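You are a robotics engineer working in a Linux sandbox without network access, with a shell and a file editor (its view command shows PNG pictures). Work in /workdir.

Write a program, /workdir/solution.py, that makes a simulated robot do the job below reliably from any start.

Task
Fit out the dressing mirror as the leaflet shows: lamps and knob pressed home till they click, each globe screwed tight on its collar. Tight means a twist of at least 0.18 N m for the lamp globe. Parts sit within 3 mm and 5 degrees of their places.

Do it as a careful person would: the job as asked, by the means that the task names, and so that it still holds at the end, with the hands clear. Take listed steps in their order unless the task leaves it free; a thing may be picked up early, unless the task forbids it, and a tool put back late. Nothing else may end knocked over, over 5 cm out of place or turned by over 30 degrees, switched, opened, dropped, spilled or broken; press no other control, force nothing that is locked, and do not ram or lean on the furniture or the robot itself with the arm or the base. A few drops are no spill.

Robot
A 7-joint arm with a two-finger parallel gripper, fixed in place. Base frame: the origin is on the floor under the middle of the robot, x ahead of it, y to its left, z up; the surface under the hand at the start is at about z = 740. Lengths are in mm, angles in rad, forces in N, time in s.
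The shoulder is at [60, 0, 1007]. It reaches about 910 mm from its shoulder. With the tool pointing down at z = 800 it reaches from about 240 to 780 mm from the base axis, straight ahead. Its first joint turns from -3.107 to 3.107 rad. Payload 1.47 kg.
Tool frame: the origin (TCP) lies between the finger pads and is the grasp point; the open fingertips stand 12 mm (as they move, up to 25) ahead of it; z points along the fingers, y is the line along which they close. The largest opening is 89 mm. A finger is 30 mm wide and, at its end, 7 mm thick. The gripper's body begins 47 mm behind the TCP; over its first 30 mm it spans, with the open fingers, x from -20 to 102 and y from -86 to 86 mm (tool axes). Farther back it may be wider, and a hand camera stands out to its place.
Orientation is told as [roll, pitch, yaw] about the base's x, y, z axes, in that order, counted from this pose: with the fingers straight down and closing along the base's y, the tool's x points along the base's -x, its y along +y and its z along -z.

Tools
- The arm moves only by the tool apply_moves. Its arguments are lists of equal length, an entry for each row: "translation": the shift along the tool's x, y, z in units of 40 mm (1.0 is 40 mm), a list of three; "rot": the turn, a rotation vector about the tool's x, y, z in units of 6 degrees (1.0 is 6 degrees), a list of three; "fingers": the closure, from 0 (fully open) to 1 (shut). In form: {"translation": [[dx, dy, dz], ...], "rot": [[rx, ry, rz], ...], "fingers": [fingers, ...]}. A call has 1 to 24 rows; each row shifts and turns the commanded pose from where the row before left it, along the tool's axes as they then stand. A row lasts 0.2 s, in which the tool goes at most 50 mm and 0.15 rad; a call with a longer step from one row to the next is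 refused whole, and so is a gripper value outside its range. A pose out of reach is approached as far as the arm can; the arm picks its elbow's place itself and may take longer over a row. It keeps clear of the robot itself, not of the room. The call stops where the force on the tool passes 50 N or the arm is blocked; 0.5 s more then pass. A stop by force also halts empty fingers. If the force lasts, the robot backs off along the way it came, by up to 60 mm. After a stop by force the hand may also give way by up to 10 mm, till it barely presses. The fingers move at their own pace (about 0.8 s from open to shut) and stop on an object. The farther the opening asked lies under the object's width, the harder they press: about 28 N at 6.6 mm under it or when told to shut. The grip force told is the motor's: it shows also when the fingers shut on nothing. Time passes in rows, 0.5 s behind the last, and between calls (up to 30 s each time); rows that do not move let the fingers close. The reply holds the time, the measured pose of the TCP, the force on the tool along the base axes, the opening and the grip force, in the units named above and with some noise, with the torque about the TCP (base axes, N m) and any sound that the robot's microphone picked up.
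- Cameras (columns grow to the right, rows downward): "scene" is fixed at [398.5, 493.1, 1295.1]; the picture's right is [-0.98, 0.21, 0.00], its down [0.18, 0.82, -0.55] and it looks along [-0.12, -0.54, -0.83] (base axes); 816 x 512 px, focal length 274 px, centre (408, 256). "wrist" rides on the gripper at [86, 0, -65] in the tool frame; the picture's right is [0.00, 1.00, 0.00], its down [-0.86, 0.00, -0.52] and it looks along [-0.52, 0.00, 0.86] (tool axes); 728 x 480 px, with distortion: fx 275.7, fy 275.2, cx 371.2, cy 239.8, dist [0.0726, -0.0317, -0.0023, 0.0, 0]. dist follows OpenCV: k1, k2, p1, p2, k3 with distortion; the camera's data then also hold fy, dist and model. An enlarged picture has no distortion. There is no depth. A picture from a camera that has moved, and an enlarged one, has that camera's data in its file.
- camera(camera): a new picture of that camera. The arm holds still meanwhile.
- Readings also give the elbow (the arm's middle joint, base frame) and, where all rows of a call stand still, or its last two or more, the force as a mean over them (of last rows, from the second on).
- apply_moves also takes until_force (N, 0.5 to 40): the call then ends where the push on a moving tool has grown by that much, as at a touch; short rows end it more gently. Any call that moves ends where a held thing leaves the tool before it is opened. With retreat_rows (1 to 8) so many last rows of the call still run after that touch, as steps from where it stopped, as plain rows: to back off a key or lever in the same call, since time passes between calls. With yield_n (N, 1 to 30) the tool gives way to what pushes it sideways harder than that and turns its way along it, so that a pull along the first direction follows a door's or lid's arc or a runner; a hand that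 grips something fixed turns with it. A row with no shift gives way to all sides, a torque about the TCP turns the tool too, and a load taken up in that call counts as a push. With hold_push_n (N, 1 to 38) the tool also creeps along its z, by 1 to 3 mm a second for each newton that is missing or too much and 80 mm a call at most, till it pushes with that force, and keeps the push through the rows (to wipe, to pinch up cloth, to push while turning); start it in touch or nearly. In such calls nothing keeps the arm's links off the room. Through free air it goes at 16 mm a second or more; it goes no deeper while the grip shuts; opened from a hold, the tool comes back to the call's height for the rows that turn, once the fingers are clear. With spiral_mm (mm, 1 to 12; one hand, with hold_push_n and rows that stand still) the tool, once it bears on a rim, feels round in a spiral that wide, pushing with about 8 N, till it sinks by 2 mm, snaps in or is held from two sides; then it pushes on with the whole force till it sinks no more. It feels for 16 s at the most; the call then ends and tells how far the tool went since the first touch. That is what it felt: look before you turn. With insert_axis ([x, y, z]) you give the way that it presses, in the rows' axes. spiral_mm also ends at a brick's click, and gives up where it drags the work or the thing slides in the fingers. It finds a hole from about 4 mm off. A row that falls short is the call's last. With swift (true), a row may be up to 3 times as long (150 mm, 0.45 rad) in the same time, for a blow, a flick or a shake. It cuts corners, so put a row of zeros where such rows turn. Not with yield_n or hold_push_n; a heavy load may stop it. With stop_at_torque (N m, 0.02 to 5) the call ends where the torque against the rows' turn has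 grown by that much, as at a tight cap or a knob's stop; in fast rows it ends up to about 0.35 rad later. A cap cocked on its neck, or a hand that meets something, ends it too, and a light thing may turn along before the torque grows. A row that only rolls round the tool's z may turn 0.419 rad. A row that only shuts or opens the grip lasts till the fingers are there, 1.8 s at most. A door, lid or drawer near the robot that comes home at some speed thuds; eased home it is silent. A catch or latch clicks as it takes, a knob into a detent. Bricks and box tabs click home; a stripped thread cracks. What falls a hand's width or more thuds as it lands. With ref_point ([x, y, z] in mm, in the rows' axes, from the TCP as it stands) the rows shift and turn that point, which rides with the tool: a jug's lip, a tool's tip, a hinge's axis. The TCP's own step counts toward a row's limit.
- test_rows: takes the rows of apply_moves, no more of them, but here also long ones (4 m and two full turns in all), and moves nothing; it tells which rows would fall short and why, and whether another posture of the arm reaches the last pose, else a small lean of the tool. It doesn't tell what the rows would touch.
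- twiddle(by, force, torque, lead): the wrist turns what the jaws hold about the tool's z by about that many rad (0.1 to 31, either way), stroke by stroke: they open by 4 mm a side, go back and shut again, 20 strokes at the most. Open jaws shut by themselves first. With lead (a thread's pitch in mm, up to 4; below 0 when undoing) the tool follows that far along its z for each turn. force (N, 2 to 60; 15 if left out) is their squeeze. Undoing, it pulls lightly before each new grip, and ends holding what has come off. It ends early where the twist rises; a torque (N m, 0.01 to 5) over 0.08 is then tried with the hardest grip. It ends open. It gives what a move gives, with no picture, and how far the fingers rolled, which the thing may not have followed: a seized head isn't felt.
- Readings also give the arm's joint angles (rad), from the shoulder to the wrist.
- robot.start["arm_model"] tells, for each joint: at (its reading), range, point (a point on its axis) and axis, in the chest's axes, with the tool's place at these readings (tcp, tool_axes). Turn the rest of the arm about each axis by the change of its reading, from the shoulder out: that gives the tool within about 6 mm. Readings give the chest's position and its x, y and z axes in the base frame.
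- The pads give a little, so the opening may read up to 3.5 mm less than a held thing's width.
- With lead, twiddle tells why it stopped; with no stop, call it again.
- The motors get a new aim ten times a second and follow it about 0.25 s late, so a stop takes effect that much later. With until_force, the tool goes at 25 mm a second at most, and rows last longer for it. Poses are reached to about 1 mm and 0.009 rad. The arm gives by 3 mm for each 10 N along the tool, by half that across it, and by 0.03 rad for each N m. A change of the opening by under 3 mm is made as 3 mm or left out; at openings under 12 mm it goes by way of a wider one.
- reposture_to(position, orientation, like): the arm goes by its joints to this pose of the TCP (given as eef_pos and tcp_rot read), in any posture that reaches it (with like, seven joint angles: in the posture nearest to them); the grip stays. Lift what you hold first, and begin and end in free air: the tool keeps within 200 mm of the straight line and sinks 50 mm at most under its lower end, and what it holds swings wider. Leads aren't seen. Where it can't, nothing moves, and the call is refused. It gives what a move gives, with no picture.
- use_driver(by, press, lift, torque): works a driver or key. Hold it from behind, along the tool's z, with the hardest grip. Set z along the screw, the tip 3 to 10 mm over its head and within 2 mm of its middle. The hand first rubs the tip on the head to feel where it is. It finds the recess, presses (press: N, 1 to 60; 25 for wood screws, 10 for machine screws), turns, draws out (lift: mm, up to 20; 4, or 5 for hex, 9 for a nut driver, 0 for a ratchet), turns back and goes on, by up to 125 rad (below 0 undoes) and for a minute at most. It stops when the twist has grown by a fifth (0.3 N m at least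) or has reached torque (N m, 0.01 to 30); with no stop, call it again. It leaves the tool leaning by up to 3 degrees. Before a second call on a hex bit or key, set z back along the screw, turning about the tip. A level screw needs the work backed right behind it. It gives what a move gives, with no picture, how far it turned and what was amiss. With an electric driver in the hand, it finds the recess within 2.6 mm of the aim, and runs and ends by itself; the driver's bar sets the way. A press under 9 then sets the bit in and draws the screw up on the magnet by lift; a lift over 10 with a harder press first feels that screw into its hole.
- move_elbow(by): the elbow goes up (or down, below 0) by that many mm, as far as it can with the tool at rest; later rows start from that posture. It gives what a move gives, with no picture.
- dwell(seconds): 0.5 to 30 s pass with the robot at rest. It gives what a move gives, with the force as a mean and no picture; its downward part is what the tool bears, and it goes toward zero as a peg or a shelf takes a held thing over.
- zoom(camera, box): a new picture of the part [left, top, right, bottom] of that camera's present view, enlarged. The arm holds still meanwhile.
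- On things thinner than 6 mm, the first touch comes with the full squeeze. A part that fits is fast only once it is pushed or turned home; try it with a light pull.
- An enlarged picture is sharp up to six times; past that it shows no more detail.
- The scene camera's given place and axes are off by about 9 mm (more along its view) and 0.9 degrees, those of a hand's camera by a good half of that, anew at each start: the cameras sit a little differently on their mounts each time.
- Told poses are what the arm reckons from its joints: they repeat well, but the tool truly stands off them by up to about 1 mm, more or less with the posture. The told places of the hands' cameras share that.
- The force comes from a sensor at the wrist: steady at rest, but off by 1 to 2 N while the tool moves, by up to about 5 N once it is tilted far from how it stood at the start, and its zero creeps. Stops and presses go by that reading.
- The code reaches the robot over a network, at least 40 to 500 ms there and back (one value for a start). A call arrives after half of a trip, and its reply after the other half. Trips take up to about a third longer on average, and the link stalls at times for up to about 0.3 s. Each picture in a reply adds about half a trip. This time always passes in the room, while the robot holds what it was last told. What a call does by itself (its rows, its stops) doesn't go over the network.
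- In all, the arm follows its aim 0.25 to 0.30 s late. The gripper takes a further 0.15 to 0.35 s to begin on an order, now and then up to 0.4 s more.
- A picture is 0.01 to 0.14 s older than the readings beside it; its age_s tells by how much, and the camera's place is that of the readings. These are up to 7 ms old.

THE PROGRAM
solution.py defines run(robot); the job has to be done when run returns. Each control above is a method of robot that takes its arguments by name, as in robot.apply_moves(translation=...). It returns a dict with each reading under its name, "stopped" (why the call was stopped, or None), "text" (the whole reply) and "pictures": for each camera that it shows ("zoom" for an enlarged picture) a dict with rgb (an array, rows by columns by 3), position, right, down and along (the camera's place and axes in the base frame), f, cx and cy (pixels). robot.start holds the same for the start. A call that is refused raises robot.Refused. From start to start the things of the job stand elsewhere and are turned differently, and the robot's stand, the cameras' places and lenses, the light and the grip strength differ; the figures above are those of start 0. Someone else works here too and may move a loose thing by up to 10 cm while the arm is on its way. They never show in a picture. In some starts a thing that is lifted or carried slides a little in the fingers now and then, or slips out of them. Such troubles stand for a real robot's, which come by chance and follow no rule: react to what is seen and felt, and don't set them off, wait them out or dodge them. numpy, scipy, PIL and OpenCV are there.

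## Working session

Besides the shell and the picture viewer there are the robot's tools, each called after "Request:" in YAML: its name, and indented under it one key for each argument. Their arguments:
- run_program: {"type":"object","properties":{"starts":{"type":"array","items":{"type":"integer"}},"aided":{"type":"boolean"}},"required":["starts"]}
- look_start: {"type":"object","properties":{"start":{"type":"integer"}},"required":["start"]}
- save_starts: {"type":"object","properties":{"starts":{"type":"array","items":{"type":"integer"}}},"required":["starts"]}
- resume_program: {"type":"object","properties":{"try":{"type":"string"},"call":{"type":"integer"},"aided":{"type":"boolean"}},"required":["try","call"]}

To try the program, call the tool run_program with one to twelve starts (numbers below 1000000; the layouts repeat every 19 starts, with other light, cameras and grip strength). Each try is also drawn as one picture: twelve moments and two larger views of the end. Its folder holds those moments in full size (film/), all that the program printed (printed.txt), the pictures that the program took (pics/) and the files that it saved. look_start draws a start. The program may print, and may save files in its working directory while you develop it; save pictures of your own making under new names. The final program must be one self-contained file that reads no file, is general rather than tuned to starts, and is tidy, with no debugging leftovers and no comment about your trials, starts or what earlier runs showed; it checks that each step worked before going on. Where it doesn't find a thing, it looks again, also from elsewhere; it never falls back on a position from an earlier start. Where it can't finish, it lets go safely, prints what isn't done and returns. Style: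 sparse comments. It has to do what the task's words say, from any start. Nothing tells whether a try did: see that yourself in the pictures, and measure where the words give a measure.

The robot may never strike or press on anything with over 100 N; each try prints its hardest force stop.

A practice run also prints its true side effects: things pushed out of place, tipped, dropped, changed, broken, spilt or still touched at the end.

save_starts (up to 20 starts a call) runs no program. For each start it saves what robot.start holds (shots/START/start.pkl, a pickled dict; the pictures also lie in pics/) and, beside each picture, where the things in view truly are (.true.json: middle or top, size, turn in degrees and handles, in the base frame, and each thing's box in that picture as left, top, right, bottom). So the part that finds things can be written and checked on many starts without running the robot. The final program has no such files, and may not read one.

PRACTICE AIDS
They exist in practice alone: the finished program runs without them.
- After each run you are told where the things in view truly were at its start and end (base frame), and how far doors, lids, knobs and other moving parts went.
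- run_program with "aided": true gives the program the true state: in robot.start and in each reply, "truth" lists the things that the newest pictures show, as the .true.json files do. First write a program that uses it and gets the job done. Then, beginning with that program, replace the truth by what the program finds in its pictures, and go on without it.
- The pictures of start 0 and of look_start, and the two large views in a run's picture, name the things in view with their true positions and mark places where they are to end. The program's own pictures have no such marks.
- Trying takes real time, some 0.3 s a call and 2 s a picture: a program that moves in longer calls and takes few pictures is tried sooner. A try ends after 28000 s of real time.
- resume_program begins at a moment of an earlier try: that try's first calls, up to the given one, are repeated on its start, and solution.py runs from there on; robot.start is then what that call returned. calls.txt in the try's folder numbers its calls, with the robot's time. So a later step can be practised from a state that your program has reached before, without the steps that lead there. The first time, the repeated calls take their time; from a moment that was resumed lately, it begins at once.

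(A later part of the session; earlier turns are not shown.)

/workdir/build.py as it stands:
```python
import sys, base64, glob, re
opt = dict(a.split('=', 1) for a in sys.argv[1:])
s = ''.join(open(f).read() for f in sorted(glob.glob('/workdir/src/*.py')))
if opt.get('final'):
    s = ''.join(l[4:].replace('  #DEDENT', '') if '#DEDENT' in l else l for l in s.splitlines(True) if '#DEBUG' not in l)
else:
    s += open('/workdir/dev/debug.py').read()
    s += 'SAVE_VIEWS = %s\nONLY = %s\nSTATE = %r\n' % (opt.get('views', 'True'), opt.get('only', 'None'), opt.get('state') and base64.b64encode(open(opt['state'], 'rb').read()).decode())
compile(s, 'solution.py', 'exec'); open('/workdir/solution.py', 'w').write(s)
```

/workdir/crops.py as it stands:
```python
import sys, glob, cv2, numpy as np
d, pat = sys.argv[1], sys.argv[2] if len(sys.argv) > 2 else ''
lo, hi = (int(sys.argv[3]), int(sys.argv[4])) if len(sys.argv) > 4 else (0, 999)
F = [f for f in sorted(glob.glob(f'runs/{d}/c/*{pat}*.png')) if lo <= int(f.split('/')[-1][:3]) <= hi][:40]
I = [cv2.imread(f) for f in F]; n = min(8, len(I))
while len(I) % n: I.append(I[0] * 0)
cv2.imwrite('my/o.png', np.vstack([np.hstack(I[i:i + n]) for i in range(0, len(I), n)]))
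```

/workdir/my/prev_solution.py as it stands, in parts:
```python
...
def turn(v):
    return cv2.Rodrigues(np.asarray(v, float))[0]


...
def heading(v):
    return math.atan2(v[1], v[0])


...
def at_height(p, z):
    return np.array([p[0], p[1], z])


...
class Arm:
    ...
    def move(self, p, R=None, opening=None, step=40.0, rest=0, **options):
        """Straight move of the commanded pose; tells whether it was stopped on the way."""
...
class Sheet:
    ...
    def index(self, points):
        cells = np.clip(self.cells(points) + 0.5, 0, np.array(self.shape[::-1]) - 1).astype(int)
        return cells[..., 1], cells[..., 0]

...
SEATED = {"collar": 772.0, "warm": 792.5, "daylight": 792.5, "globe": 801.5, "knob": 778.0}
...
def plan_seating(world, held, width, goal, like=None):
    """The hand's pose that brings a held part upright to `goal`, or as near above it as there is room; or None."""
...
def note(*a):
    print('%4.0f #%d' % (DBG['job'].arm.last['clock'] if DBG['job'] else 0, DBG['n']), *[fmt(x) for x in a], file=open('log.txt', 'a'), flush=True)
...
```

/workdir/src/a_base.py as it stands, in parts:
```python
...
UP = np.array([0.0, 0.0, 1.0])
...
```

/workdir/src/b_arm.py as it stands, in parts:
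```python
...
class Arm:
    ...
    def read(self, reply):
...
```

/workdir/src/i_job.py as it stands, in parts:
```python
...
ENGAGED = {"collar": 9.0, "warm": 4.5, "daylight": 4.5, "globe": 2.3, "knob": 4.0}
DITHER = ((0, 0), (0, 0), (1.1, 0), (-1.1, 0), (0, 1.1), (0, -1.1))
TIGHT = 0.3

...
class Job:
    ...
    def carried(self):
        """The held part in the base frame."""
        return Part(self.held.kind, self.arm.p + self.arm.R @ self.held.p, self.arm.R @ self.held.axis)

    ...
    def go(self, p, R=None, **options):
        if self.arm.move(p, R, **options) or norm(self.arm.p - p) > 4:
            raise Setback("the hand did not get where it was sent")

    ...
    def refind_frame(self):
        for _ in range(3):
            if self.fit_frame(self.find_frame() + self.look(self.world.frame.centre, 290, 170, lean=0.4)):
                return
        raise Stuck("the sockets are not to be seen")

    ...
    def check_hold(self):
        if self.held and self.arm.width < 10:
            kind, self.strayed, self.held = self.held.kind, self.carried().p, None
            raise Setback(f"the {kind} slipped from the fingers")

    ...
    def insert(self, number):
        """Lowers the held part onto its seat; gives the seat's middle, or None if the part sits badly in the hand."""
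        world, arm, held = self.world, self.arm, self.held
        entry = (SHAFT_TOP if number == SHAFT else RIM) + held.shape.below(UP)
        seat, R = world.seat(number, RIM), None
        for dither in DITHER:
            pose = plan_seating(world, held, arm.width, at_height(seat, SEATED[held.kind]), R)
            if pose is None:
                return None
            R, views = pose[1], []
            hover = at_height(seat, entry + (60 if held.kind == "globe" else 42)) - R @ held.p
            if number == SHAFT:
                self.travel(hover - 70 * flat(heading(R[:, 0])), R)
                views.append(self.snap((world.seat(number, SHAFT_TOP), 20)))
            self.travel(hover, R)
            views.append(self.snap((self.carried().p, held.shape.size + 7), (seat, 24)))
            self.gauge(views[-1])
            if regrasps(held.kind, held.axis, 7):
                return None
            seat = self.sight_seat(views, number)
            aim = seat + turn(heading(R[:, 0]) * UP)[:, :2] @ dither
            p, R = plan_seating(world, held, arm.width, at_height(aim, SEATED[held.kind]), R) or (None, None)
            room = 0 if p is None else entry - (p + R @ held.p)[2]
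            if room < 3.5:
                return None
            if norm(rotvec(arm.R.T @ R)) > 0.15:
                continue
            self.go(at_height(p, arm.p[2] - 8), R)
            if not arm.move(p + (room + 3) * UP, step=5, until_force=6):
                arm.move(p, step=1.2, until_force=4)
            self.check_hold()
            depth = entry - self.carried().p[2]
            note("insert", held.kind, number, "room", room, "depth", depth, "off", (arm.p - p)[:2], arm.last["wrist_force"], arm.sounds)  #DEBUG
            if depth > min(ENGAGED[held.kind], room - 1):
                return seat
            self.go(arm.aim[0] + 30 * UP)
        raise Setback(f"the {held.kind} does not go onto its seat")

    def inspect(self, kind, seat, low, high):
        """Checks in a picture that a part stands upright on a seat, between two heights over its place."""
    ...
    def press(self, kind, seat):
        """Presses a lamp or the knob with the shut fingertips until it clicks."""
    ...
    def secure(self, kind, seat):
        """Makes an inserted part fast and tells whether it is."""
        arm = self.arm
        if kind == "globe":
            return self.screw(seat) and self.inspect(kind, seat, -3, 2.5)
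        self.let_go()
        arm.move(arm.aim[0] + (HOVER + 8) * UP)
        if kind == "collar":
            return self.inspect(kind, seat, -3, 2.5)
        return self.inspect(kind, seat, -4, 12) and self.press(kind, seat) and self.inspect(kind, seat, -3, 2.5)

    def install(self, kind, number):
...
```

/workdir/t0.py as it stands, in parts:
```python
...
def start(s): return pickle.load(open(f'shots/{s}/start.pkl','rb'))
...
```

Request:
run_program:
  starts: [0]

```text
start 0: the program ran to its end; ended at 48 s after 45 calls; force stops 0; side effects: none; picture: runs/023_start0/film.png
truly, at the start (base frame, mm): mirror frame middle [575.0, 165.0, 763.0], turned -90.0 degrees; lamp collar middle [531.0, 562.0, 750.0], turned 56.0 degrees; lamp collar middle [515.0, 455.0, 752.0], turned -90.0 degrees; lamp collar middle [493.0, 379.0, 752.0], turned -168.0 degrees; lamp collar middle [447.0, 523.0, 752.0], turned -90.0 degrees; lamp collar middle [447.0, 455.0, 752.0], turned -90.0 degrees; lamp collar middle [402.0, 393.0, 749.0], turned -53.0 degrees; warm lamp capsule middle [713.0, 407.0, 748.0], turned 31.0 degrees; lamp globe middle [406.0, -33.0, 773.0], turned 178.0 degrees; daylight lamp capsule middle [691.0, 338.0, 748.0], turned -69.0 degrees; lamp globe middle [472.0, -307.0, 764.0], turned 75.0 degrees; warm lamp capsule middle [694.0, 405.0, 748.0], turned -148.0 degrees; lamp globe middle [505.0, -59.0, 773.0], turned -88.0 degrees; warm lamp capsule middle [419.0, 338.0, 748.0], turned 69.0 degrees; lamp globe middle [510.0, -183.0, 773.0], turned -88.0 degrees; daylight lamp capsule middle [540.0, 507.0, 756.0], turned 172.0 degrees
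truly, at the end (base frame, mm): mirror frame middle [575.0, 165.0, 763.0], turned -90.0 degrees; lamp collar middle [531.0, 562.0, 750.0], turned 56.0 degrees; lamp collar middle [515.0, 455.0, 752.0], turned -90.0 degrees; lamp collar middle [493.0, 379.0, 752.0], turned -168.0 degrees; lamp collar middle [447.0, 523.0, 752.0], turned -90.0 degrees; lamp collar middle [447.0, 455.0, 752.0], turned -90.0 degrees; lamp collar middle [402.0, 393.0, 749.0], turned -53.0 degrees; warm lamp capsule middle [713.0, 407.0, 748.0], turned 31.0 degrees; lamp globe middle [406.0, -33.0, 773.0], turned 178.0 degrees; daylight lamp capsule middle [691.0, 338.0, 748.0], turned -69.0 degrees; lamp globe middle [472.0, -307.0, 764.0], turned 75.0 degrees; warm lamp capsule middle [694.0, 405.0, 748.0], turned -148.0 degrees; lamp globe middle [505.0, -59.0, 773.0], turned -88.0 degrees; warm lamp capsule middle [419.0, 338.0, 748.0], turned 69.0 degrees; lamp globe middle [510.0, -183.0, 773.0], turned -88.0 degrees; daylight lamp capsule middle [540.0, 507.0, 756.0], turned 172.0 degrees
fly cam-aim [ 0.31  1.11 -0.19] [-1.44  1.99  0.48] read-aim [-0.2  0.5 -0.4] [-3.08  4.42 -2.41]
again cam-aim [ 0.18  1.01 -0.18] [-1.54  1.88  1.16] read-aim [-0.2  0.5 -0.4] [-3.08  4.42 -2.41]
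-8 cam-aim [0.67 0.29 0.04] [-1.9   2.03  1.26] read-aim [ 0.2 -0.2  0.1] [-1.89  3.67  1.59]
-38 cam-aim [0.53 0.19 0.44] [-1.91  2.31  0.92] read-aim [ 0.4 -0.2  0.1] [-2.11  4.64  1.59]
-50 cam-aim [ 0.63  0.07 -0.03] [-2.22  2.22  0.91] read-aim [ 0.2  0.  -0.1] [-2.11  4.64  1.59]
x.5 cam-aim [ 0.13 -0.03  0.06] [-2.15  2.1   0.81] read-aim [-0.4  0.  -0.2] [-1.89  3.67  1.59]
y.5 cam-aim [ 0.43  0.28 -0.05] [-1.97  2.14  0.85] read-aim [-0.1  0.2  0.1] [-1.89  3.67  1.59]
0 cam-aim [ 0.43  0.28 -0.06] [-1.93  2.14  0.86] read-aim [ 0.  -0.1  0.1] [-1.89  3.67  1.59]
fly cam-aim [ 0.98  0.35 -0.44] [-2.7  -2.29 -1.34] read-aim [ 0.5  0.5 -0.4] [-2.87 -1.   -2.48]
again cam-aim [ 0.99  0.34 -0.35] [-2.61 -2.34 -1.  ] read-aim [ 0.5  0.5 -0.4] [-2.87 -1.   -2.48]
-8 cam-aim [0.01 0.84 0.64] [-2.84 -2.63 -1.32] read-aim [-0.2  0.8  0.6] [-2.87 -2.   -1.48]
-38 cam-aim [ 0.28  0.41 -0.04] [-3.21 -2.22 -1.38] read-aim [-0.1  0.2  0. ] [-2.87 -0.   -0.48]
-50 cam-aim [-0.41  0.22  0.05] [-3.01 -2.34 -1.36] read-aim [-0.8  0.  -0.1] [-2.87 -0.   -0.48]
x.5 cam-aim [-0.91  0.23  0.05] [-2.95 -2.44 -1.32] read-aim [-1.2  0.   0.2] [-2.87 -0.   -0.48]
y.5 cam-aim [-0.71  0.73  0.05] [-3.21 -2.44 -1.79] read-aim [-0.9  0.5  0.1] [-2.87 -0.   -0.48]
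0 cam-aim [-0.7   0.64  0.04] [-3.16 -2.53 -1.8 ] read-aim [-0.9  0.3  0.2] [-2.87 -0.   -0.48]
fly cam-aim [0.06 0.33 0.33] [ 1.15  0.47 -0.08] read-aim [-0.4  0.1 -0.3] [0.14 2.   1.59]
again cam-aim [0.15 0.42 0.24] [ 1.04  0.49 -0.2 ] read-aim [-0.4  0.1 -0.3] [0.14 2.   1.59]
-8 cam-aim [0.45 0.3  0.37] [ 0.7   0.53 -0.15] read-aim [0.  0.2 0.4] [ 0.14  1.99 -0.41]
-38 cam-aim [ 0.53  0.53 -0.37] [ 1.14  0.6  -0.39] read-aim [-0.1  0.2 -0.5] [ 0.28  3.99 -0.41]
-50 cam-aim [0.51 0.72 0.24] [ 1.    0.63 -0.56] read-aim [0.1 0.5 0. ] [ 0.14  1.99 -0.41]
x.5 cam-aim [0.02 0.72 0.34] [ 1.02  0.51 -0.52] read-aim [-0.4  0.5  0.4] [ 0.14  1.99 -0.41]
y.5 cam-aim [0.03 0.22 0.34] [ 1.06  0.41 -0.5 ] read-aim [-0.4  0.   0.4] [ 0.14  1.99 -0.41]
0 cam-aim [0.03 0.22 0.34] [ 1.06  0.41 -0.5 ] read-aim [-0.4  0.   0.4] [ 0.14  1.99 -0.41]
```

```bash
cd /workdir; sed -n 84,92p runs/021_start0/calls.txt; cat src/a_base.py src/b_arm.py src/c_view.py | grep -v '#DEBUG' > solution.py; cat >> solution.py <<'E'
def run(robot):
    np.set_printoptions(precision=2, suppress=True)
    arm=Arm(robot); arm.closure=1.0
    print(robot.start['text'][-400:])
    print(arm.p)
    r=arm.read(robot.apply_moves(translation=[[0,0,0]],rot=[[0,0,0]],fingers=[1],hold_push_n=10,spiral_mm=3,insert_axis=(-UP@arm.R).tolist()))
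    print(r['text']); print(r.keys()); print(r['stopped'])
    r=robot.dwell(seconds=1); print(r['eef_pos'],r['wrist_force'])
    r=robot.apply_moves(translation=[[0,0,0]],rot=[[0,0,0]],fingers=[0.6]); print(r['eef_pos'],r['wrist_force'])
    r=robot.dwell(seconds=1); print(r['eef_pos'],r['wrist_force'])
E
```

```text
84 193.2 s zoom
85 194.6 s apply_moves
86 195.0 s zoom
87 196.3 s apply_moves
88 198.6 s apply_moves
89 201.0 s apply_moves
90 202.1 s apply_moves
91 203.7 s reposture_to
92 204.0 s zoom
```

Request:
resume_program:
  try: "runs/021_start0"
  call: 89

```text
start 0: the program ran to its end; ended at 215 s after 4 calls; force stops 0; side effects: none; picture: runs/024_start0/film.png
truly, at the start (base frame, mm): mirror frame middle [575.0, 165.0, 763.0], turned -90.0 degrees; lamp collar middle [531.0, 562.0, 750.0], turned 56.0 degrees; lamp collar middle [515.0, 455.0, 752.0], turned -90.0 degrees; lamp collar middle [493.0, 379.0, 752.0], turned -168.0 degrees; lamp collar middle [447.0, 523.0, 752.0], turned -90.0 degrees; lamp collar middle [447.0, 455.0, 752.0], turned -90.0 degrees; lamp collar middle [402.0, 393.0, 749.0], turned -53.0 degrees; warm lamp capsule middle [713.0, 407.0, 748.0], turned 31.0 degrees; lamp globe middle [406.0, -33.0, 773.0], turned 178.0 degrees; daylight lamp capsule middle [691.0, 338.0, 748.0], turned -69.0 degrees; lamp globe middle [472.0, -307.0, 764.0], turned 75.0 degrees; warm lamp capsule middle [694.0, 405.0, 748.0], turned -148.0 degrees; lamp globe middle [505.0, -59.0, 773.0], turned -88.0 degrees; warm lamp capsule middle [419.0, 338.0, 748.0], turned 69.0 degrees; lamp globe middle [510.0, -183.0, 773.0], turned -88.0 degrees; daylight lamp capsule middle [540.0, 507.0, 756.0], turned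 172.0 degrees
truly, at the end (base frame, mm): mirror frame middle [575.0, 165.0, 763.0], turned -90.0 degrees; lamp collar middle [531.0, 562.0, 750.0], turned 56.0 degrees; lamp collar middle [515.0, 455.0, 752.0], turned -90.0 degrees; lamp collar middle [655.0, 281.0, 772.0], turned 36.0 degrees; lamp collar middle [447.0, 523.0, 752.0], turned -90.0 degrees; lamp collar middle [447.0, 455.0, 752.0], turned -90.0 degrees; lamp collar middle [494.0, 50.0, 772.0], turned -82.0 degrees; warm lamp capsule middle [713.0, 407.0, 748.0], turned 31.0 degrees; lamp globe middle [406.0, -33.0, 773.0], turned 178.0 degrees; daylight lamp capsule middle [691.0, 338.0, 748.0], turned -69.0 degrees; warm lamp capsule middle [694.0, 405.0, 748.0], turned -148.0 degrees; lamp globe middle [505.0, -59.0, 773.0], turned -88.0 degrees; warm lamp capsule middle [419.0, 338.0, 748.0], turned 69.0 degrees; lamp globe middle [510.0, -183.0, 773.0], turned -88.0 degrees; daylight lamp capsule middle [540.0, 507.0, 756.0], turned 172.0 degrees; lamp globe middle [587.0, -55.0, 773.0], turned -88.0 degrees
int angles: [0.279, 0.211, 0.094, 2.304, -0.03, 0.628, -1.436]
elbow: [167.0, 36.1, 1282.9]
joints allow a turn about the tool's z of: [5.236, -1.745]
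chest position: [-0.1, -0.0, 1006.8]
chest axes: [[1.0, 0.0, 0.0], [0.0, 1.0, 0.0], [0.0, 0.0, 1.0]]
stopped in row 8: the force on the tool changed by as much as was asked; the commanded pose now lies on the row's line, as far along as the tool got
[480.8 165.3 804.2]
clock: 209.3
eef_pos: [480.5, 165.3, 794.5]
tcp_rot: [0.018, 0.003, -1.307]
wrist_force: [-0.1, 0.7, 0.6]
mean force: [-0.35, 0.02, 7.15]
torque: [-0.05, -0.03, 0.01]
width: 25.7
grasp_force: 28.3
joint angles: [0.274, 0.223, 0.098, 2.327, -0.037, 0.574, -1.433]
elbow: [169.8, 36.0, 1280.9]
joints allow a turn about the tool's z of: [5.236, -1.745]
the tool went since the first touch: [-0.6, -0.5, -1.3]
chest position: [-0.1, -0.0, 1006.8]
chest axes: [[1.0, 0.0, 0.0], [0.0, 1.0, 0.0], [0.0, 0.0, 1.0]]
heard: snap
stopped in row 1: it sank and bears again, or is held from two sides; the commanded pose is now the measured one
dict_keys(['stopped', 'text', 'clock', 'eef_pos', 'tcp_rot', 'wrist_force', 'mean force', 'torque', 'width', 'grasp_force', 'joint angles', 'elbow', "joints allow a turn about the tool's z of", 'the tool went since the first touch', 'chest position', 'chest axes', 'heard', 'stopped in row 1', 'pictures'])
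stopped in row 1: it sank and bears again, or is held from two sides; the commanded pose is now the measured one
[480.5, 165.3, 794.5] [0.0, 0.4, 0.3]
[480.4, 165.3, 794.5] [-0.2, 0.5, -0.1]
[480.5, 165.3, 794.5] [-0.3, 0.5, 0.1]
```

```bash
cd /workdir; python3 - <<'E'
s=open('src/i_job.py').read()
s=s.replace('DITHER = ((0, 0), (0, 0), (1.1, 0), (-1.1, 0), (0, 1.1), (0, -1.1))\n','')
s=s.replace('        for dither in DITHER:\n','        for _ in range(3):\n')
s=s.replace('''            aim = seat + turn(heading(R[:, 0]) * UP)[:, :2] @ dither
            p, R = plan_seating(world, held, arm.width, at_height(aim, SEATED[held.kind]), R) or (None, None)
''','''            p, R = plan_seating(world, held, arm.width, at_height(seat, SEATED[held.kind]), R) or (None, None)
''')
old=s[s.index('            if not arm.move(p + (room + 3) * UP'):s.index('            self.go(arm.aim[0] + 30 * UP)')]
new='''            if not arm.move(p + (room + 3) * UP, step=5, until_force=6):
                arm.move(p, step=1.2, until_force=7)
            engaged = entry - min(ENGAGED[held.kind], room - 1)
            note("insert", held.kind, number, "room", room, "depth", entry - self.carried().p[2], "off", (arm.p - p)[:2], arm.last["wrist_force"], bool(arm.last["stopped"]), arm.sounds)  #DEBUG
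            if engaged < self.carried().p[2] < entry + 4 and arm.width > 10:
                arm.move(arm.aim[0], hold_push_n=9, spiral_mm=3, insert_axis=(-UP @ arm.R).tolist())
                note("  spiral depth", entry - self.carried().p[2], "off", (arm.p - p)[:2], arm.last["stopped"], arm.sounds)  #DEBUG
            self.check_hold()
            if self.carried().p[2] < engaged:
                return seat
'''
s=s.replace(old,new)
s=s.replace('''        return self.inspect(kind, seat, -4, 12) and self.press(kind, seat) and self.inspect(kind, seat, -3, 2.5)
''','''        if "snap" not in arm.sounds and not (self.inspect(kind, seat, -4, 12) and self.press(kind, seat)):
            return False
        return self.inspect(kind, seat, -3, 2.5)
''')
open('src/i_job.py','w').write(s)
E
python3 build.py
```

```text
(no output)
```

Request:
run_program:
  starts: [0,2]
  aided: true

```text
start 0: the program ran to its end; ended at 591 s after 284 calls; force stops 0; side effects: none; picture: runs/025_start0/film.png
truly, at the start (base frame, mm): mirror frame middle [575.0, 165.0, 763.0], turned -90.0 degrees; lamp collar middle [531.0, 562.0, 750.0], turned 56.0 degrees; lamp collar middle [515.0, 455.0, 752.0], turned -90.0 degrees; lamp collar middle [493.0, 379.0, 752.0], turned -168.0 degrees; lamp collar middle [447.0, 523.0, 752.0], turned -90.0 degrees; lamp collar middle [447.0, 455.0, 752.0], turned -90.0 degrees; lamp collar middle [402.0, 393.0, 749.0], turned -53.0 degrees; warm lamp capsule middle [713.0, 407.0, 748.0], turned 31.0 degrees; lamp globe middle [406.0, -33.0, 773.0], turned 178.0 degrees; daylight lamp capsule middle [691.0, 338.0, 748.0], turned -69.0 degrees; lamp globe middle [472.0, -307.0, 764.0], turned 75.0 degrees; warm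 lamp capsule middle [694.0, 405.0, 748.0], turned -148.0 degrees; lamp globe middle [505.0, -59.0, 773.0], turned -88.0 degrees; warm lamp capsule middle [419.0, 338.0, 748.0], turned 69.0 degrees; lamp globe middle [510.0, -183.0, 773.0], turned -88.0 degrees; daylight lamp capsule middle [540.0, 507.0, 756.0], turned 172.0 degrees
truly, at the end (base frame, mm): mirror frame middle [575.0, 165.0, 763.0], turned -90.0 degrees; lamp collar middle [575.0, 280.0, 772.0], turned 53.0 degrees; lamp collar middle [576.0, 50.0, 772.0], turned 130.0 degrees; lamp collar middle [495.0, 281.0, 772.0], turned -9.0 degrees; lamp collar middle [655.0, 280.0, 772.0], turned 75.0 degrees; lamp collar middle [655.0, 50.0, 772.0], turned -50.0 degrees; lamp collar middle [495.0, 50.0, 772.0], turned -83.0 degrees; warm lamp capsule middle [713.0, 407.0, 748.0], turned 31.0 degrees; lamp globe middle [406.0, -33.0, 773.0], turned 178.0 degrees; daylight lamp capsule middle [691.0, 338.0, 748.0], turned -69.0 degrees; lamp globe middle [472.0, -307.0, 764.0], turned 74.0 degrees; warm lamp capsule middle [694.0, 405.0, 748.0], turned -148.0 degrees; lamp globe middle [505.0, -59.0, 773.0], turned -88.0 degrees; warm lamp capsule middle [495.0, 50.0, 793.0], turned 94.0 degrees; lamp globe middle [510.0, -183.0, 773.0], turned -88.0 degrees; daylight lamp capsule middle [540.0, 507.0, 756.0], turned 172.0 degrees
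Stopping: the warm could not be fitted
Not done: warm on socket 2, warm on socket 3, warm on socket 4, daylight on socket 5, daylight on socket 6, globe on socket 1, globe on socket 2, globe on socket 3, globe on socket 4, globe on socket 5, globe on socket 6, knob on the shaft

start 2: the program ran to its end; ended at 505 s after 290 calls; force stops 1, the hardest at 53 N; side effects: none; picture: runs/025_start2/film.png
truly, at the start (base frame, mm): mirror frame middle [422.0, 414.0, 763.0], turned -120.0 degrees; lamp collar middle [109.0, 639.0, 752.0], turned -56.0 degrees; lamp collar middle [175.0, 559.0, 752.0], turned -169.0 degrees; lamp collar middle [308.0, 617.0, 752.0], turned 156.0 degrees; lamp collar middle [43.0, 624.0, 749.0], turned -145.0 degrees; lamp collar middle [113.0, 523.0, 748.0], turned 139.0 degrees; lamp collar middle [247.0, 578.0, 752.0], turned -56.0 degrees; warm lamp capsule middle [296.0, 760.0, 748.0], turned 98.0 degrees; lamp globe middle [500.0, 175.0, 773.0], turned -40.0 degrees; daylight lamp capsule middle [389.0, 645.0, 748.0], turned -39.0 degrees; lamp globe middle [681.0, 255.0, 773.0], turned 16.0 degrees; warm lamp capsule middle [314.0, 676.0, 756.0], turned -64.0 degrees; lamp globe middle [568.0, 267.0, 773.0], turned -45.0 degrees; warm lamp capsule middle [231.0, 688.0, 756.0], turned -140.0 degrees; lamp globe middle [655.0, 179.0, 773.0], turned -45.0 degrees; daylight lamp capsule middle [130.0, 685.0, 756.0], turned -105.0 degrees
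truly, at the end (base frame, mm): mirror frame middle [422.0, 414.0, 763.0], turned -120.0 degrees; lamp collar middle [364.0, 314.0, 772.0], turned 129.0 degrees; lamp collar middle [434.0, 274.0, 772.0], turned -109.0 degrees; lamp collar middle [480.0, 513.0, 772.0], turned 131.0 degrees; lamp collar middle [295.0, 354.0, 772.0], turned -98.0 degrees; lamp collar middle [411.0, 553.0, 772.0], turned -52.0 degrees; lamp collar middle [549.0, 473.0, 772.0], turned -161.0 degrees; warm lamp capsule middle [295.0, 354.0, 793.0], turned 97.0 degrees; lamp globe middle [500.0, 175.0, 773.0], turned -40.0 degrees; daylight lamp capsule middle [389.0, 645.0, 748.0], turned -39.0 degrees; lamp globe middle [681.0, 255.0, 773.0], turned 16.0 degrees; warm lamp capsule middle [274.0, 483.0, 748.0], turned 31.0 degrees; lamp globe middle [568.0, 267.0, 773.0], turned -45.0 degrees; warm lamp capsule middle [410.0, 553.0, 793.0], turned 151.0 degrees; lamp globe middle [655.0, 179.0, 773.0], turned -45.0 degrees; daylight lamp capsule middle [130.0, 685.0, 756.0], turned -105.0 degrees
Stopping: the warm could not be fitted
Not done: warm on socket 2, warm on socket 3, warm on socket 4, daylight on socket 5, daylight on socket 6, globe on socket 1, globe on socket 2, globe on socket 3, globe on socket 4, globe on socket 5, globe on socket 6, knob on the shaft
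```

```bash
cd /workdir; cat > lg.sh <<'E'
#!/bin/bash
# lg.sh run from-pattern [n]
awk -v p="$2" 'index($0,p){f=1} f' runs/$1/log.txt | sed 's/the force on the tool changed by as much as was asked; the commanded pose now lies on the row.s line, as far along as the tool got/F/; s/the commanded pose is now the measured one//; s/array//' | cut -c1-${4:-190} | head -${3:-80}
E
chmod +x lg.sh; grep -E 'insert|TROUBLE|spiral|inspect' runs/025_start0/log.txt | head -16 | cut -c1-150; ./lg.sh 025_start0 '== warm 0' 70
```

```text
 125 #20 insert collar 0 room 12.86 depth 12.00 off [-0.4 -0.1] [-0.20 0.10 0.40] False 
 128 #21 inspect collar 0.61 0.50
 166 #24 insert collar 1 room 18.00 depth 18.24 off [0.2 0.3] [-0.20 0.10 0.50] False 
 168 #25 inspect collar 0.81 0.00
 207 #28 insert collar 2 room 18.00 depth 17.82 off [ 0.6 -0.5] [-0.10 0.00 0.70] False 
 210 #29 inspect collar 0.85 -0.50
 246 #32 insert collar 3 room 18.00 depth 18.57 off [0.4 0.1] [0.10 0.30 1.00] False 
 248 #33 inspect collar 0.81 -0.50
 279 #36 insert collar 4 room 18.00 depth 18.29 off [0.6 0.1] [0.10 0.30 0.40] False 
 282 #37 inspect collar 0.59 -1.00
 328 #42 TROUBLE the frame is not where it was
 357 #45 TROUBLE the frame is not where it was
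 410 #49 insert collar 5 room 18.00 depth 18.25 off [ 0.2 -0.7] [0.40 0.20 0.50] False 
 413 #50 inspect collar 0.71 -1.00
 472 #56 insert warm 0 room 8.01 depth 8.16 off [ 0.2 -0.4] [0.30 0.10 -0.40] False 
 474 #57 inspect warm 1.68 2.50
 413 #50 ===== warm 0 real 651
 423 #52 hover warm[419.3 337.6 747.2] t90 1.45 1.42 (([ 0.3, -0.4, -0.8]), 90)
 423 #52 grasp warm [419.3 337.6 747.2] 89.81 cost 14.72 pitch 0.05 38.33 48.33 [ 4.  -0.  19.4]
 431 #52 shut 37.50 [0.00 0.10 0.20]
 437 #53 held [-0.1  0.1 -0.5] 88.83 90.23 55.31 [1.42 1.42 1.44 1.43]
 442 #53 lay False [ 0.  -0.3 -0.8] warm[490.  425.7 755.5] t90 0.00
 452 #55 hover warm[490.3 426.3 755.6] t90 1.61 1.89 (([ 1.3, -0.7, -0.4]), 90)
 452 #55 grasp warm [490.3 426.3 755.6] 90.09 cost 4.47 pitch -25.00 16.00 26.00 [-2.1  0.  26.2]
 459 #55 shut 15.50 [-0.10 0.20 0.40]
 465 #56 held [-1.5 -0.8  0.5] 65.00 65.34 -0.36 [1.28 1.28 0.37 0.34]
 465 #56 seat [-0.  -0.5 -0.1] 0.36
 472 #56 insert warm 0 room 8.01 depth 8.16 off [ 0.2 -0.4] [0.30 0.10 -0.40] False 
 474 #57 inspect warm 1.68 2.50
 485 #57 press touch [0.3 0.3 1.1] stopped in row 12: F
 488 #57 press 28 [0.6 0.2 1.2] [-1.20 0.00 2.50] stopped in row 11: F 
 492 #57 press 38 [-0.6 -0.   0.2] [-1.70 -0.20 2.70] stopped in row 15: F snap
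 493 #58 inspect warm 1.48 0.00
 493 #58 ===== warm 1 real 774
 503 #59 TROUBLE the arm finds no way there
 503 #59   at [654.1 368.8 890.9] 56.10 None 
 509 #60 TROUBLE the arm finds no way there
 509 #60   at [654.1 369.5 890.8] 56.10 None 
 514 #61 TROUBLE the arm finds no way there
 514 #61   at [654.1 369.5 890.8] 56.10 None 
 520 #62 TROUBLE the arm finds no way there
 520 #62   at [654.1 369.5 890.8] 56.10 None 
 526 #63 TROUBLE the arm finds no way there
 526 #63   at [654.1 369.5 890.8] 56.10 None 
 532 #64 TROUBLE the arm finds no way there
 532 #64   at [654.1 369.5 890.8] 56.10 None 
 538 #65 TROUBLE the arm finds no way there
 538 #65   at [654.1 369.5 890.8] 56.10 None 
 543 #66 TROUBLE the arm finds no way there
 543 #66   at [654.1 369.5 890.8] 56.10 None 
 549 #67 TROUBLE the arm finds no way there
 549 #67   at [654.1 369.5 890.8] 56.10 None 
 555 #68 TROUBLE the arm finds no way there
 555 #68   at [654.1 369.5 890.8] 56.10 None 
 561 #69 TROUBLE the arm finds no way there
 561 #69   at [654.1 369.5 890.8] 56.10 None 
 566 #70 TROUBLE the arm finds no way there
 566 #70   at [654.1 369.5 890.8] 56.10 None 
 572 #71 TROUBLE the arm finds no way there
 572 #71   at [654.1 369.5 890.8] 56.10 None 
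 578 #72 TROUBLE the arm finds no way there
 578 #72   at [654.1 369.5 890.8] 56.10 None 
 584 #73 TROUBLE the arm finds no way there
 584 #73   at [654.1 369.5 890.8] 56.10 None 
 590 #74 TROUBLE the arm finds no way there
 590 #74   at [654.1 369.5 890.8] 56.10 None 
 590 #74 end real 925
```

```bash
cd /workdir; grep -E 'insert|TROUBLE|spiral|inspect' runs/025_start2/log.txt | head -14 | cut -c1-150; ./lg.sh 025_start2 '== warm 0' 70
```

```text
 104 #20 insert collar 0 room 11.35 depth 11.83 off [-0.2 -0.4] [-0.50 0.40 -0.30] False 
 106 #21 inspect collar 0.71 -0.50
 137 #24 insert collar 1 room 13.66 depth 14.13 off [0.7 0.7] [0.30 -0.60 0.40] False 
 139 #25 inspect collar 0.70 0.50
 151 #27 TROUBLE the collar does not show under the hand
 177 #30 insert collar 2 room 18.00 depth 18.47 off [-0.1  0.5] [0.50 0.10 0.30] False 
 179 #31 inspect collar 0.82 -1.00
 208 #34 insert collar 3 room 18.00 depth 18.25 off [-0.3 -0. ] [0.50 0.10 0.60] False 
 211 #35 inspect collar 0.85 -0.50
 240 #38 insert collar 4 room 18.00 depth 18.16 off [-0.4  0.5] [0.20 -0.20 0.00] False 
 242 #39 inspect collar 0.78 0.00
 272 #42 insert collar 5 room 18.00 depth 18.00 off [ 0.2 -0.2] [0.40 -0.20 0.10] False 
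 274 #43 inspect collar 0.83 0.00
 301 #46 insert warm 0 room 6.78 depth 6.77 off [-0.1 -0.3] [0.20 1.40 -2.60] False 
 274 #43 ===== warm 0 real 454
 285 #45 hover warm[296.4 760.2 747.5] t90 1.77 1.94 (([ 0.4,  0.2, -0.5]), 90)
 285 #45 grasp warm [296.4 760.2 747.5] 90.21 cost 6.09 pitch -25.00 15.99 22.99 [-2.1  0.  26.3]
 291 #45 shut 16.00 [0.90 -1.80 1.10]
 296 #46 held [-1.1 -0.4  0.3] 65.29 65.34 -0.01 [1.24 1.24 0.98 0.32]
 296 #46 seat [0.6 0.2 0. ] 0.39
 301 #46 insert warm 0 room 6.78 depth 6.77 off [-0.1 -0.3] [0.20 1.40 -2.60] False 
 303 #47 inspect warm 1.55 2.50
 312 #47 press touch [-0.1  0.3  1.6] stopped in row 11: F
 314 #47 press 28 [0.7 1.1 0.6] [0.20 -0.30 -0.20] stopped in row 11: F snap
 315 #48 inspect warm 1.82 0.00
 315 #48 ===== warm 1 real 511
 323 #50 hover warm[231.2 688.  756.5] t90 1.51 1.93 (([0.2, 0. , 0.5]), 90)
 323 #50 grasp warm [231.2 688.  756.5] 89.91 cost 14.50 pitch 0.00 15.99 22.99 [-11.   -0.   19.9]
 329 #50 shut 15.60 [0.20 -0.20 0.20]
 333 #51 held [-0.9  0.2  1. ] 90.03 90.78 -0.05 [1.07 1.07 0.28 0.75]
 338 #51 lay False [-0.2  0.4 -1. ] warm[185.8 580.4 755.3] t90 1.00
 346 #53 hover warm[185.3 581.  755.7] t90 1.61 1.96 (([ 0.3,  0. , -0.3]), 90)
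 346 #53 grasp warm [185.3 581.  755.7] 90.11 cost 5.04 pitch -25.00 15.99 25.99 [-2.2  0.  26.1]
 352 #53 shut 15.60 [-0.20 1.20 -1.20]
 357 #54 held [-0.7 -0.7  0.4] 65.02 65.26 0.11 [1.39 1.39 0.83 0.33]
 357 #54 seat [0.1 2.  0.1] 0.27
 363 #54 insert warm 1 room 7.20 depth 3.51 off [ 0.2 -0.8] [1.00 -0.60 -2.10] True 
 368 #54   spiral depth 9.10 off [-0.8 -1.2] stopped in row 1: it sank and bears again, or is held from two sides;  
 370 #55 inspect warm 0.86 -2.50
 379 #55 press touch [0.2 0.5 1.5] stopped in row 12: F
 382 #55 press 28 [-0.5 -0.2  1.3] [-0.20 -0.60 26.20] None 
 386 #55 press 38 [-0.4 -0.3  0.8] [-0.30 -1.40 1.20] stopped in row 14: the force on the tool passed its limit at 53 N (the readings are from after the stop);  snap
 387 #56 inspect warm 1.08 3.00
 387 #56 TROUBLE the warm is not home
 387 #56   at [410.8 555.2 878.8] 50.10 None 
 418 #60 hover warm[314.  675.8 755.8] t89 1.19 1.40 (([ 0. , -0.2, -0.2]), 90)
 418 #60 grasp warm [314.  675.8 755.8] 89.31 cost 15.93 pitch 24.82 38.32 48.32 [-11.7   0.   20.6]
 424 #60 shut 38.00 [0.70 -1.80 1.10]
 432 #61 held [ 0.2 -0.4  0.5] -64.17 -65.59 -55.49 [1.34 1.34 1.34 1.34]
 437 #61 lay False [-0.   0.2 -0.4] warm[186.  580.2 755.9] t90 24.50
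 447 #63 hover warm[186.1 578.9 755.6] t90 1.69 1.72 (([ 0.1, -0.1, -0.4]), 90)
 447 #63 grasp warm [186.1 578.9 755.6] 90.40 cost 5.40 pitch -25.00 15.99 25.99 [-2.1  0.  26.2]
 453 #63 shut 16.00 [-0.30 1.00 -1.10]
 454 #63 REFUSED it found no way there; nothing moved [1.2 1.  0.  0.9 0.2 1.6 0.5] [ 1.4  1.1 -0.   1.  -1.   1.6  2.1]
 455 #63 REFUSED it found no way there; nothing moved [1.2 1.  0.  0.9 0.2 1.7 0.5] [ 1.6  1.1 -0.4  1.  -0.7  1.5  2.1]
 457 #63 REFUSED it found no way there; nothing moved [1.2 1.  0.  0.7 0.2 1.8 0.5] [ 1.7  1.2 -0.8  1.  -0.4  1.4  1.9]
 458 #63 REFUSED it found no way there; nothing moved [1.2 1.1 0.1 0.4 0.2 2.  0.6] [ 1.7  1.2 -0.8  1.  -0.4  1.4  1.9]
 459 #63 TROUBLE the arm finds no way there
 459 #63   at [195.3 586.8 944. ] 16.00 None 
 459 #63 REFUSED it found no way there; nothing moved [1.2 1.1 0.1 0.4 0.2 2.  0.6] [ 1.4  1.1 -0.   1.  -1.   1.6  2.1]
 460 #63 REFUSED it found no way there; nothing moved [1.2 1.1 0.1 0.4 0.2 2.  0.6] [ 1.6  1.1 -0.4  1.  -0.7  1.5  2.1]
 462 #63 REFUSED it found no way there; nothing moved [1.2 1.1 0.1 0.4 0.2 2.  0.6] [ 1.7  1.2 -0.8  1.  -0.4  1.4  1.9]
 463 #63 REFUSED it found no way there; nothing moved [1.2 1.1 0.1 0.3 0.2 2.1 0.6] [ 1.7  1.2 -0.8  1.  -0.4  1.4  1.9]
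 464 #63 TROUBLE the arm finds no way there
 464 #63   at [194.  580.9 966.5] 15.60 None 
 464 #63 REFUSED it found no way there; nothing moved [1.2 1.  0.2 0.5 0.1 2.  0.6] [ 1.5  0.9 -0.   1.  -0.2  1.5 -0.6]
 466 #63 REFUSED it found no way there; nothing moved [1.2 1.1 0.2 0.4 0.1 2.1 0.6] [ 1.3  1.   0.3  1.  -0.5  1.6 -0.5]
 467 #63 REFUSED it found no way there; nothing moved [1.2 1.1 0.2 0.4 0.1 2.1 0.6] [ 1.7  1.  -0.4  1.   0.   1.5 -0.7]
 470 #64 TROUBLE the warm does not show in the fingers
 470 #64   at [179.4 591.6 825.5] 15.60 None 
 472 #65 TROUBLE the warm does not show in the fingers
 472 #65   at [179.3 591.6 825.1] 15.60 None 
 475 #66 TROUBLE the warm does not show in the fingers
 475 #66   at [179.3 591.6 825.1] 15.60 None 
 477 #67 TROUBLE the warm does not show in the fingers
 477 #67   at [179.3 591.6 825.1] 15.60 None 
 479 #68 TROUBLE the warm does not show in the fingers
 479 #68   at [179.3 591.6 825.1] 15.60 None 
 482 #69 TROUBLE the warm does not show in the fingers
 482 #69   at [179.3 591.5 825.1] 15.60 None 
 484 #70 TROUBLE the warm does not show in the fingers
 484 #70   at [179.3 591.6 825.1] 15.60 None 
 486 #71 TROUBLE the warm does not show in the fingers
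 486 #71   at [179.3 591.6 825.1] 15.60 None 
```

```bash
cd /workdir; ./lg.sh 025_start0 '== collar 5' 24; python3 crops.py 025_start0 '' 37 58; cp my/o.png my/o0.png;  python3 crops.py 025_start2 '' 27 66; python3 - <<'E'
import cv2,numpy as np
a=cv2.imread('my/o0.png'); print(a.shape)
E
```

```text
 282 #37 ===== collar 5 real 443
 292 #39 hover collar[531.4 561.4 749.6] t19 1.02 1.02 (([ 0.4, -0.6, -0.4]), 18)
 292 #39 grasp collar [531.4 561.4 749.6] 18.52 cost 4.63 pitch 7.48 39.80 49.80 [-7.2 -0.1 22.6]
 300 #39 shut 39.70 [0.00 0.80 0.50]
 306 #40 held [-0.9 -0.7  0. ] 25.21 25.40 0.42 [1.00 1.00 0.66 0.67]
 306 #40 seat [-1.2 -4.3 -0. ] 0.11
 315 #41 REFUSED it found no way there; nothing moved [ 0.8 -0.6 -0.5  2.7  1.4  0.2 -1.6] [ 1.1 -0.3 -0.6  2.5  2.4 -0.4 -2.3]
 316 #41 REFUSED it found no way there; nothing moved [ 0.6 -0.6 -0.3  2.7  1.1  0.3 -1.2] [ 0.9 -0.3 -0.4  2.4  2.6 -0.4 -2.5]
 317 #41 REFUSED it found no way there; nothing moved [ 0.5 -0.7 -0.2  2.7  0.9  0.4 -1. ] [ 1.4 -0.4 -0.7  2.5  2.1 -0.5 -2. ]
 322 #41 REFUSED it found no way there; nothing moved [-0.2 -0.8  0.4  2.9 -0.7 -0.2  0.8] [-0.5 -0.3  0.6  2.5 -2.4 -0.4  2.3]
 328 #42 frame [575.2 165.1 768. ] -0.02 [ 1.3  3.9  7.8 -0.2  1.7  0.1 -0.1] 9 [0.5 0.6 0.7]
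 328 #42 TROUBLE the frame is not where it was
 328 #42   at [509.   36.5 932.1] 39.70 None 
 328 #42 REFUSED it found no way there; nothing moved [-0.2 -0.1  0.1  2.4  0.9  0.8 -1.8] [ 0.6  0.8 -0.   1.2 -0.3  1.5  2.5]
 336 #43 held [-0.2  0.2 -0.6] 25.40 25.49 0.47 [1.00 1.00 0.66 0.72]
 336 #43 seat [-0.8 -4.  -0. ] 0.10
 344 #44 REFUSED it found no way there; nothing moved [ 0.8 -0.6 -0.5  2.7  1.4  0.1 -1.5] [ 1.1 -0.3 -0.6  2.5  2.4 -0.4 -2.3]
 345 #44 REFUSED it found no way there; nothing moved [ 0.6 -0.6 -0.4  2.7  1.1  0.2 -1.2] [ 0.9 -0.3 -0.4  2.4  2.6 -0.4 -2.5]
 347 #44 REFUSED it found no way there; nothing moved [ 0.5 -0.7 -0.3  2.7  0.9  0.4 -1. ] [ 1.4 -0.4 -0.7  2.5  2.1 -0.5 -2. ]
 352 #44 REFUSED it found no way there; nothing moved [-0.2 -0.8  0.4  2.9 -0.8 -0.2  0.9] [-0.5 -0.3  0.6  2.5 -2.4 -0.4  2.3]
 357 #45 frame [575.2 165.2 768. ] 0.01 [ 1.3  3.9  7.8 -0.2  1.7  0.1 -0.1] 9 [0.4 0.5 0.6]
 357 #45 TROUBLE the frame is not where it was
 357 #45   at [509.5  36.2 932.4] 39.70 None 
 361 #46 held [0.5 0.9 0.9] 25.49 25.24 0.32 [0.99 1.09 0.64 0.59]
(600, 1600, 3)
```

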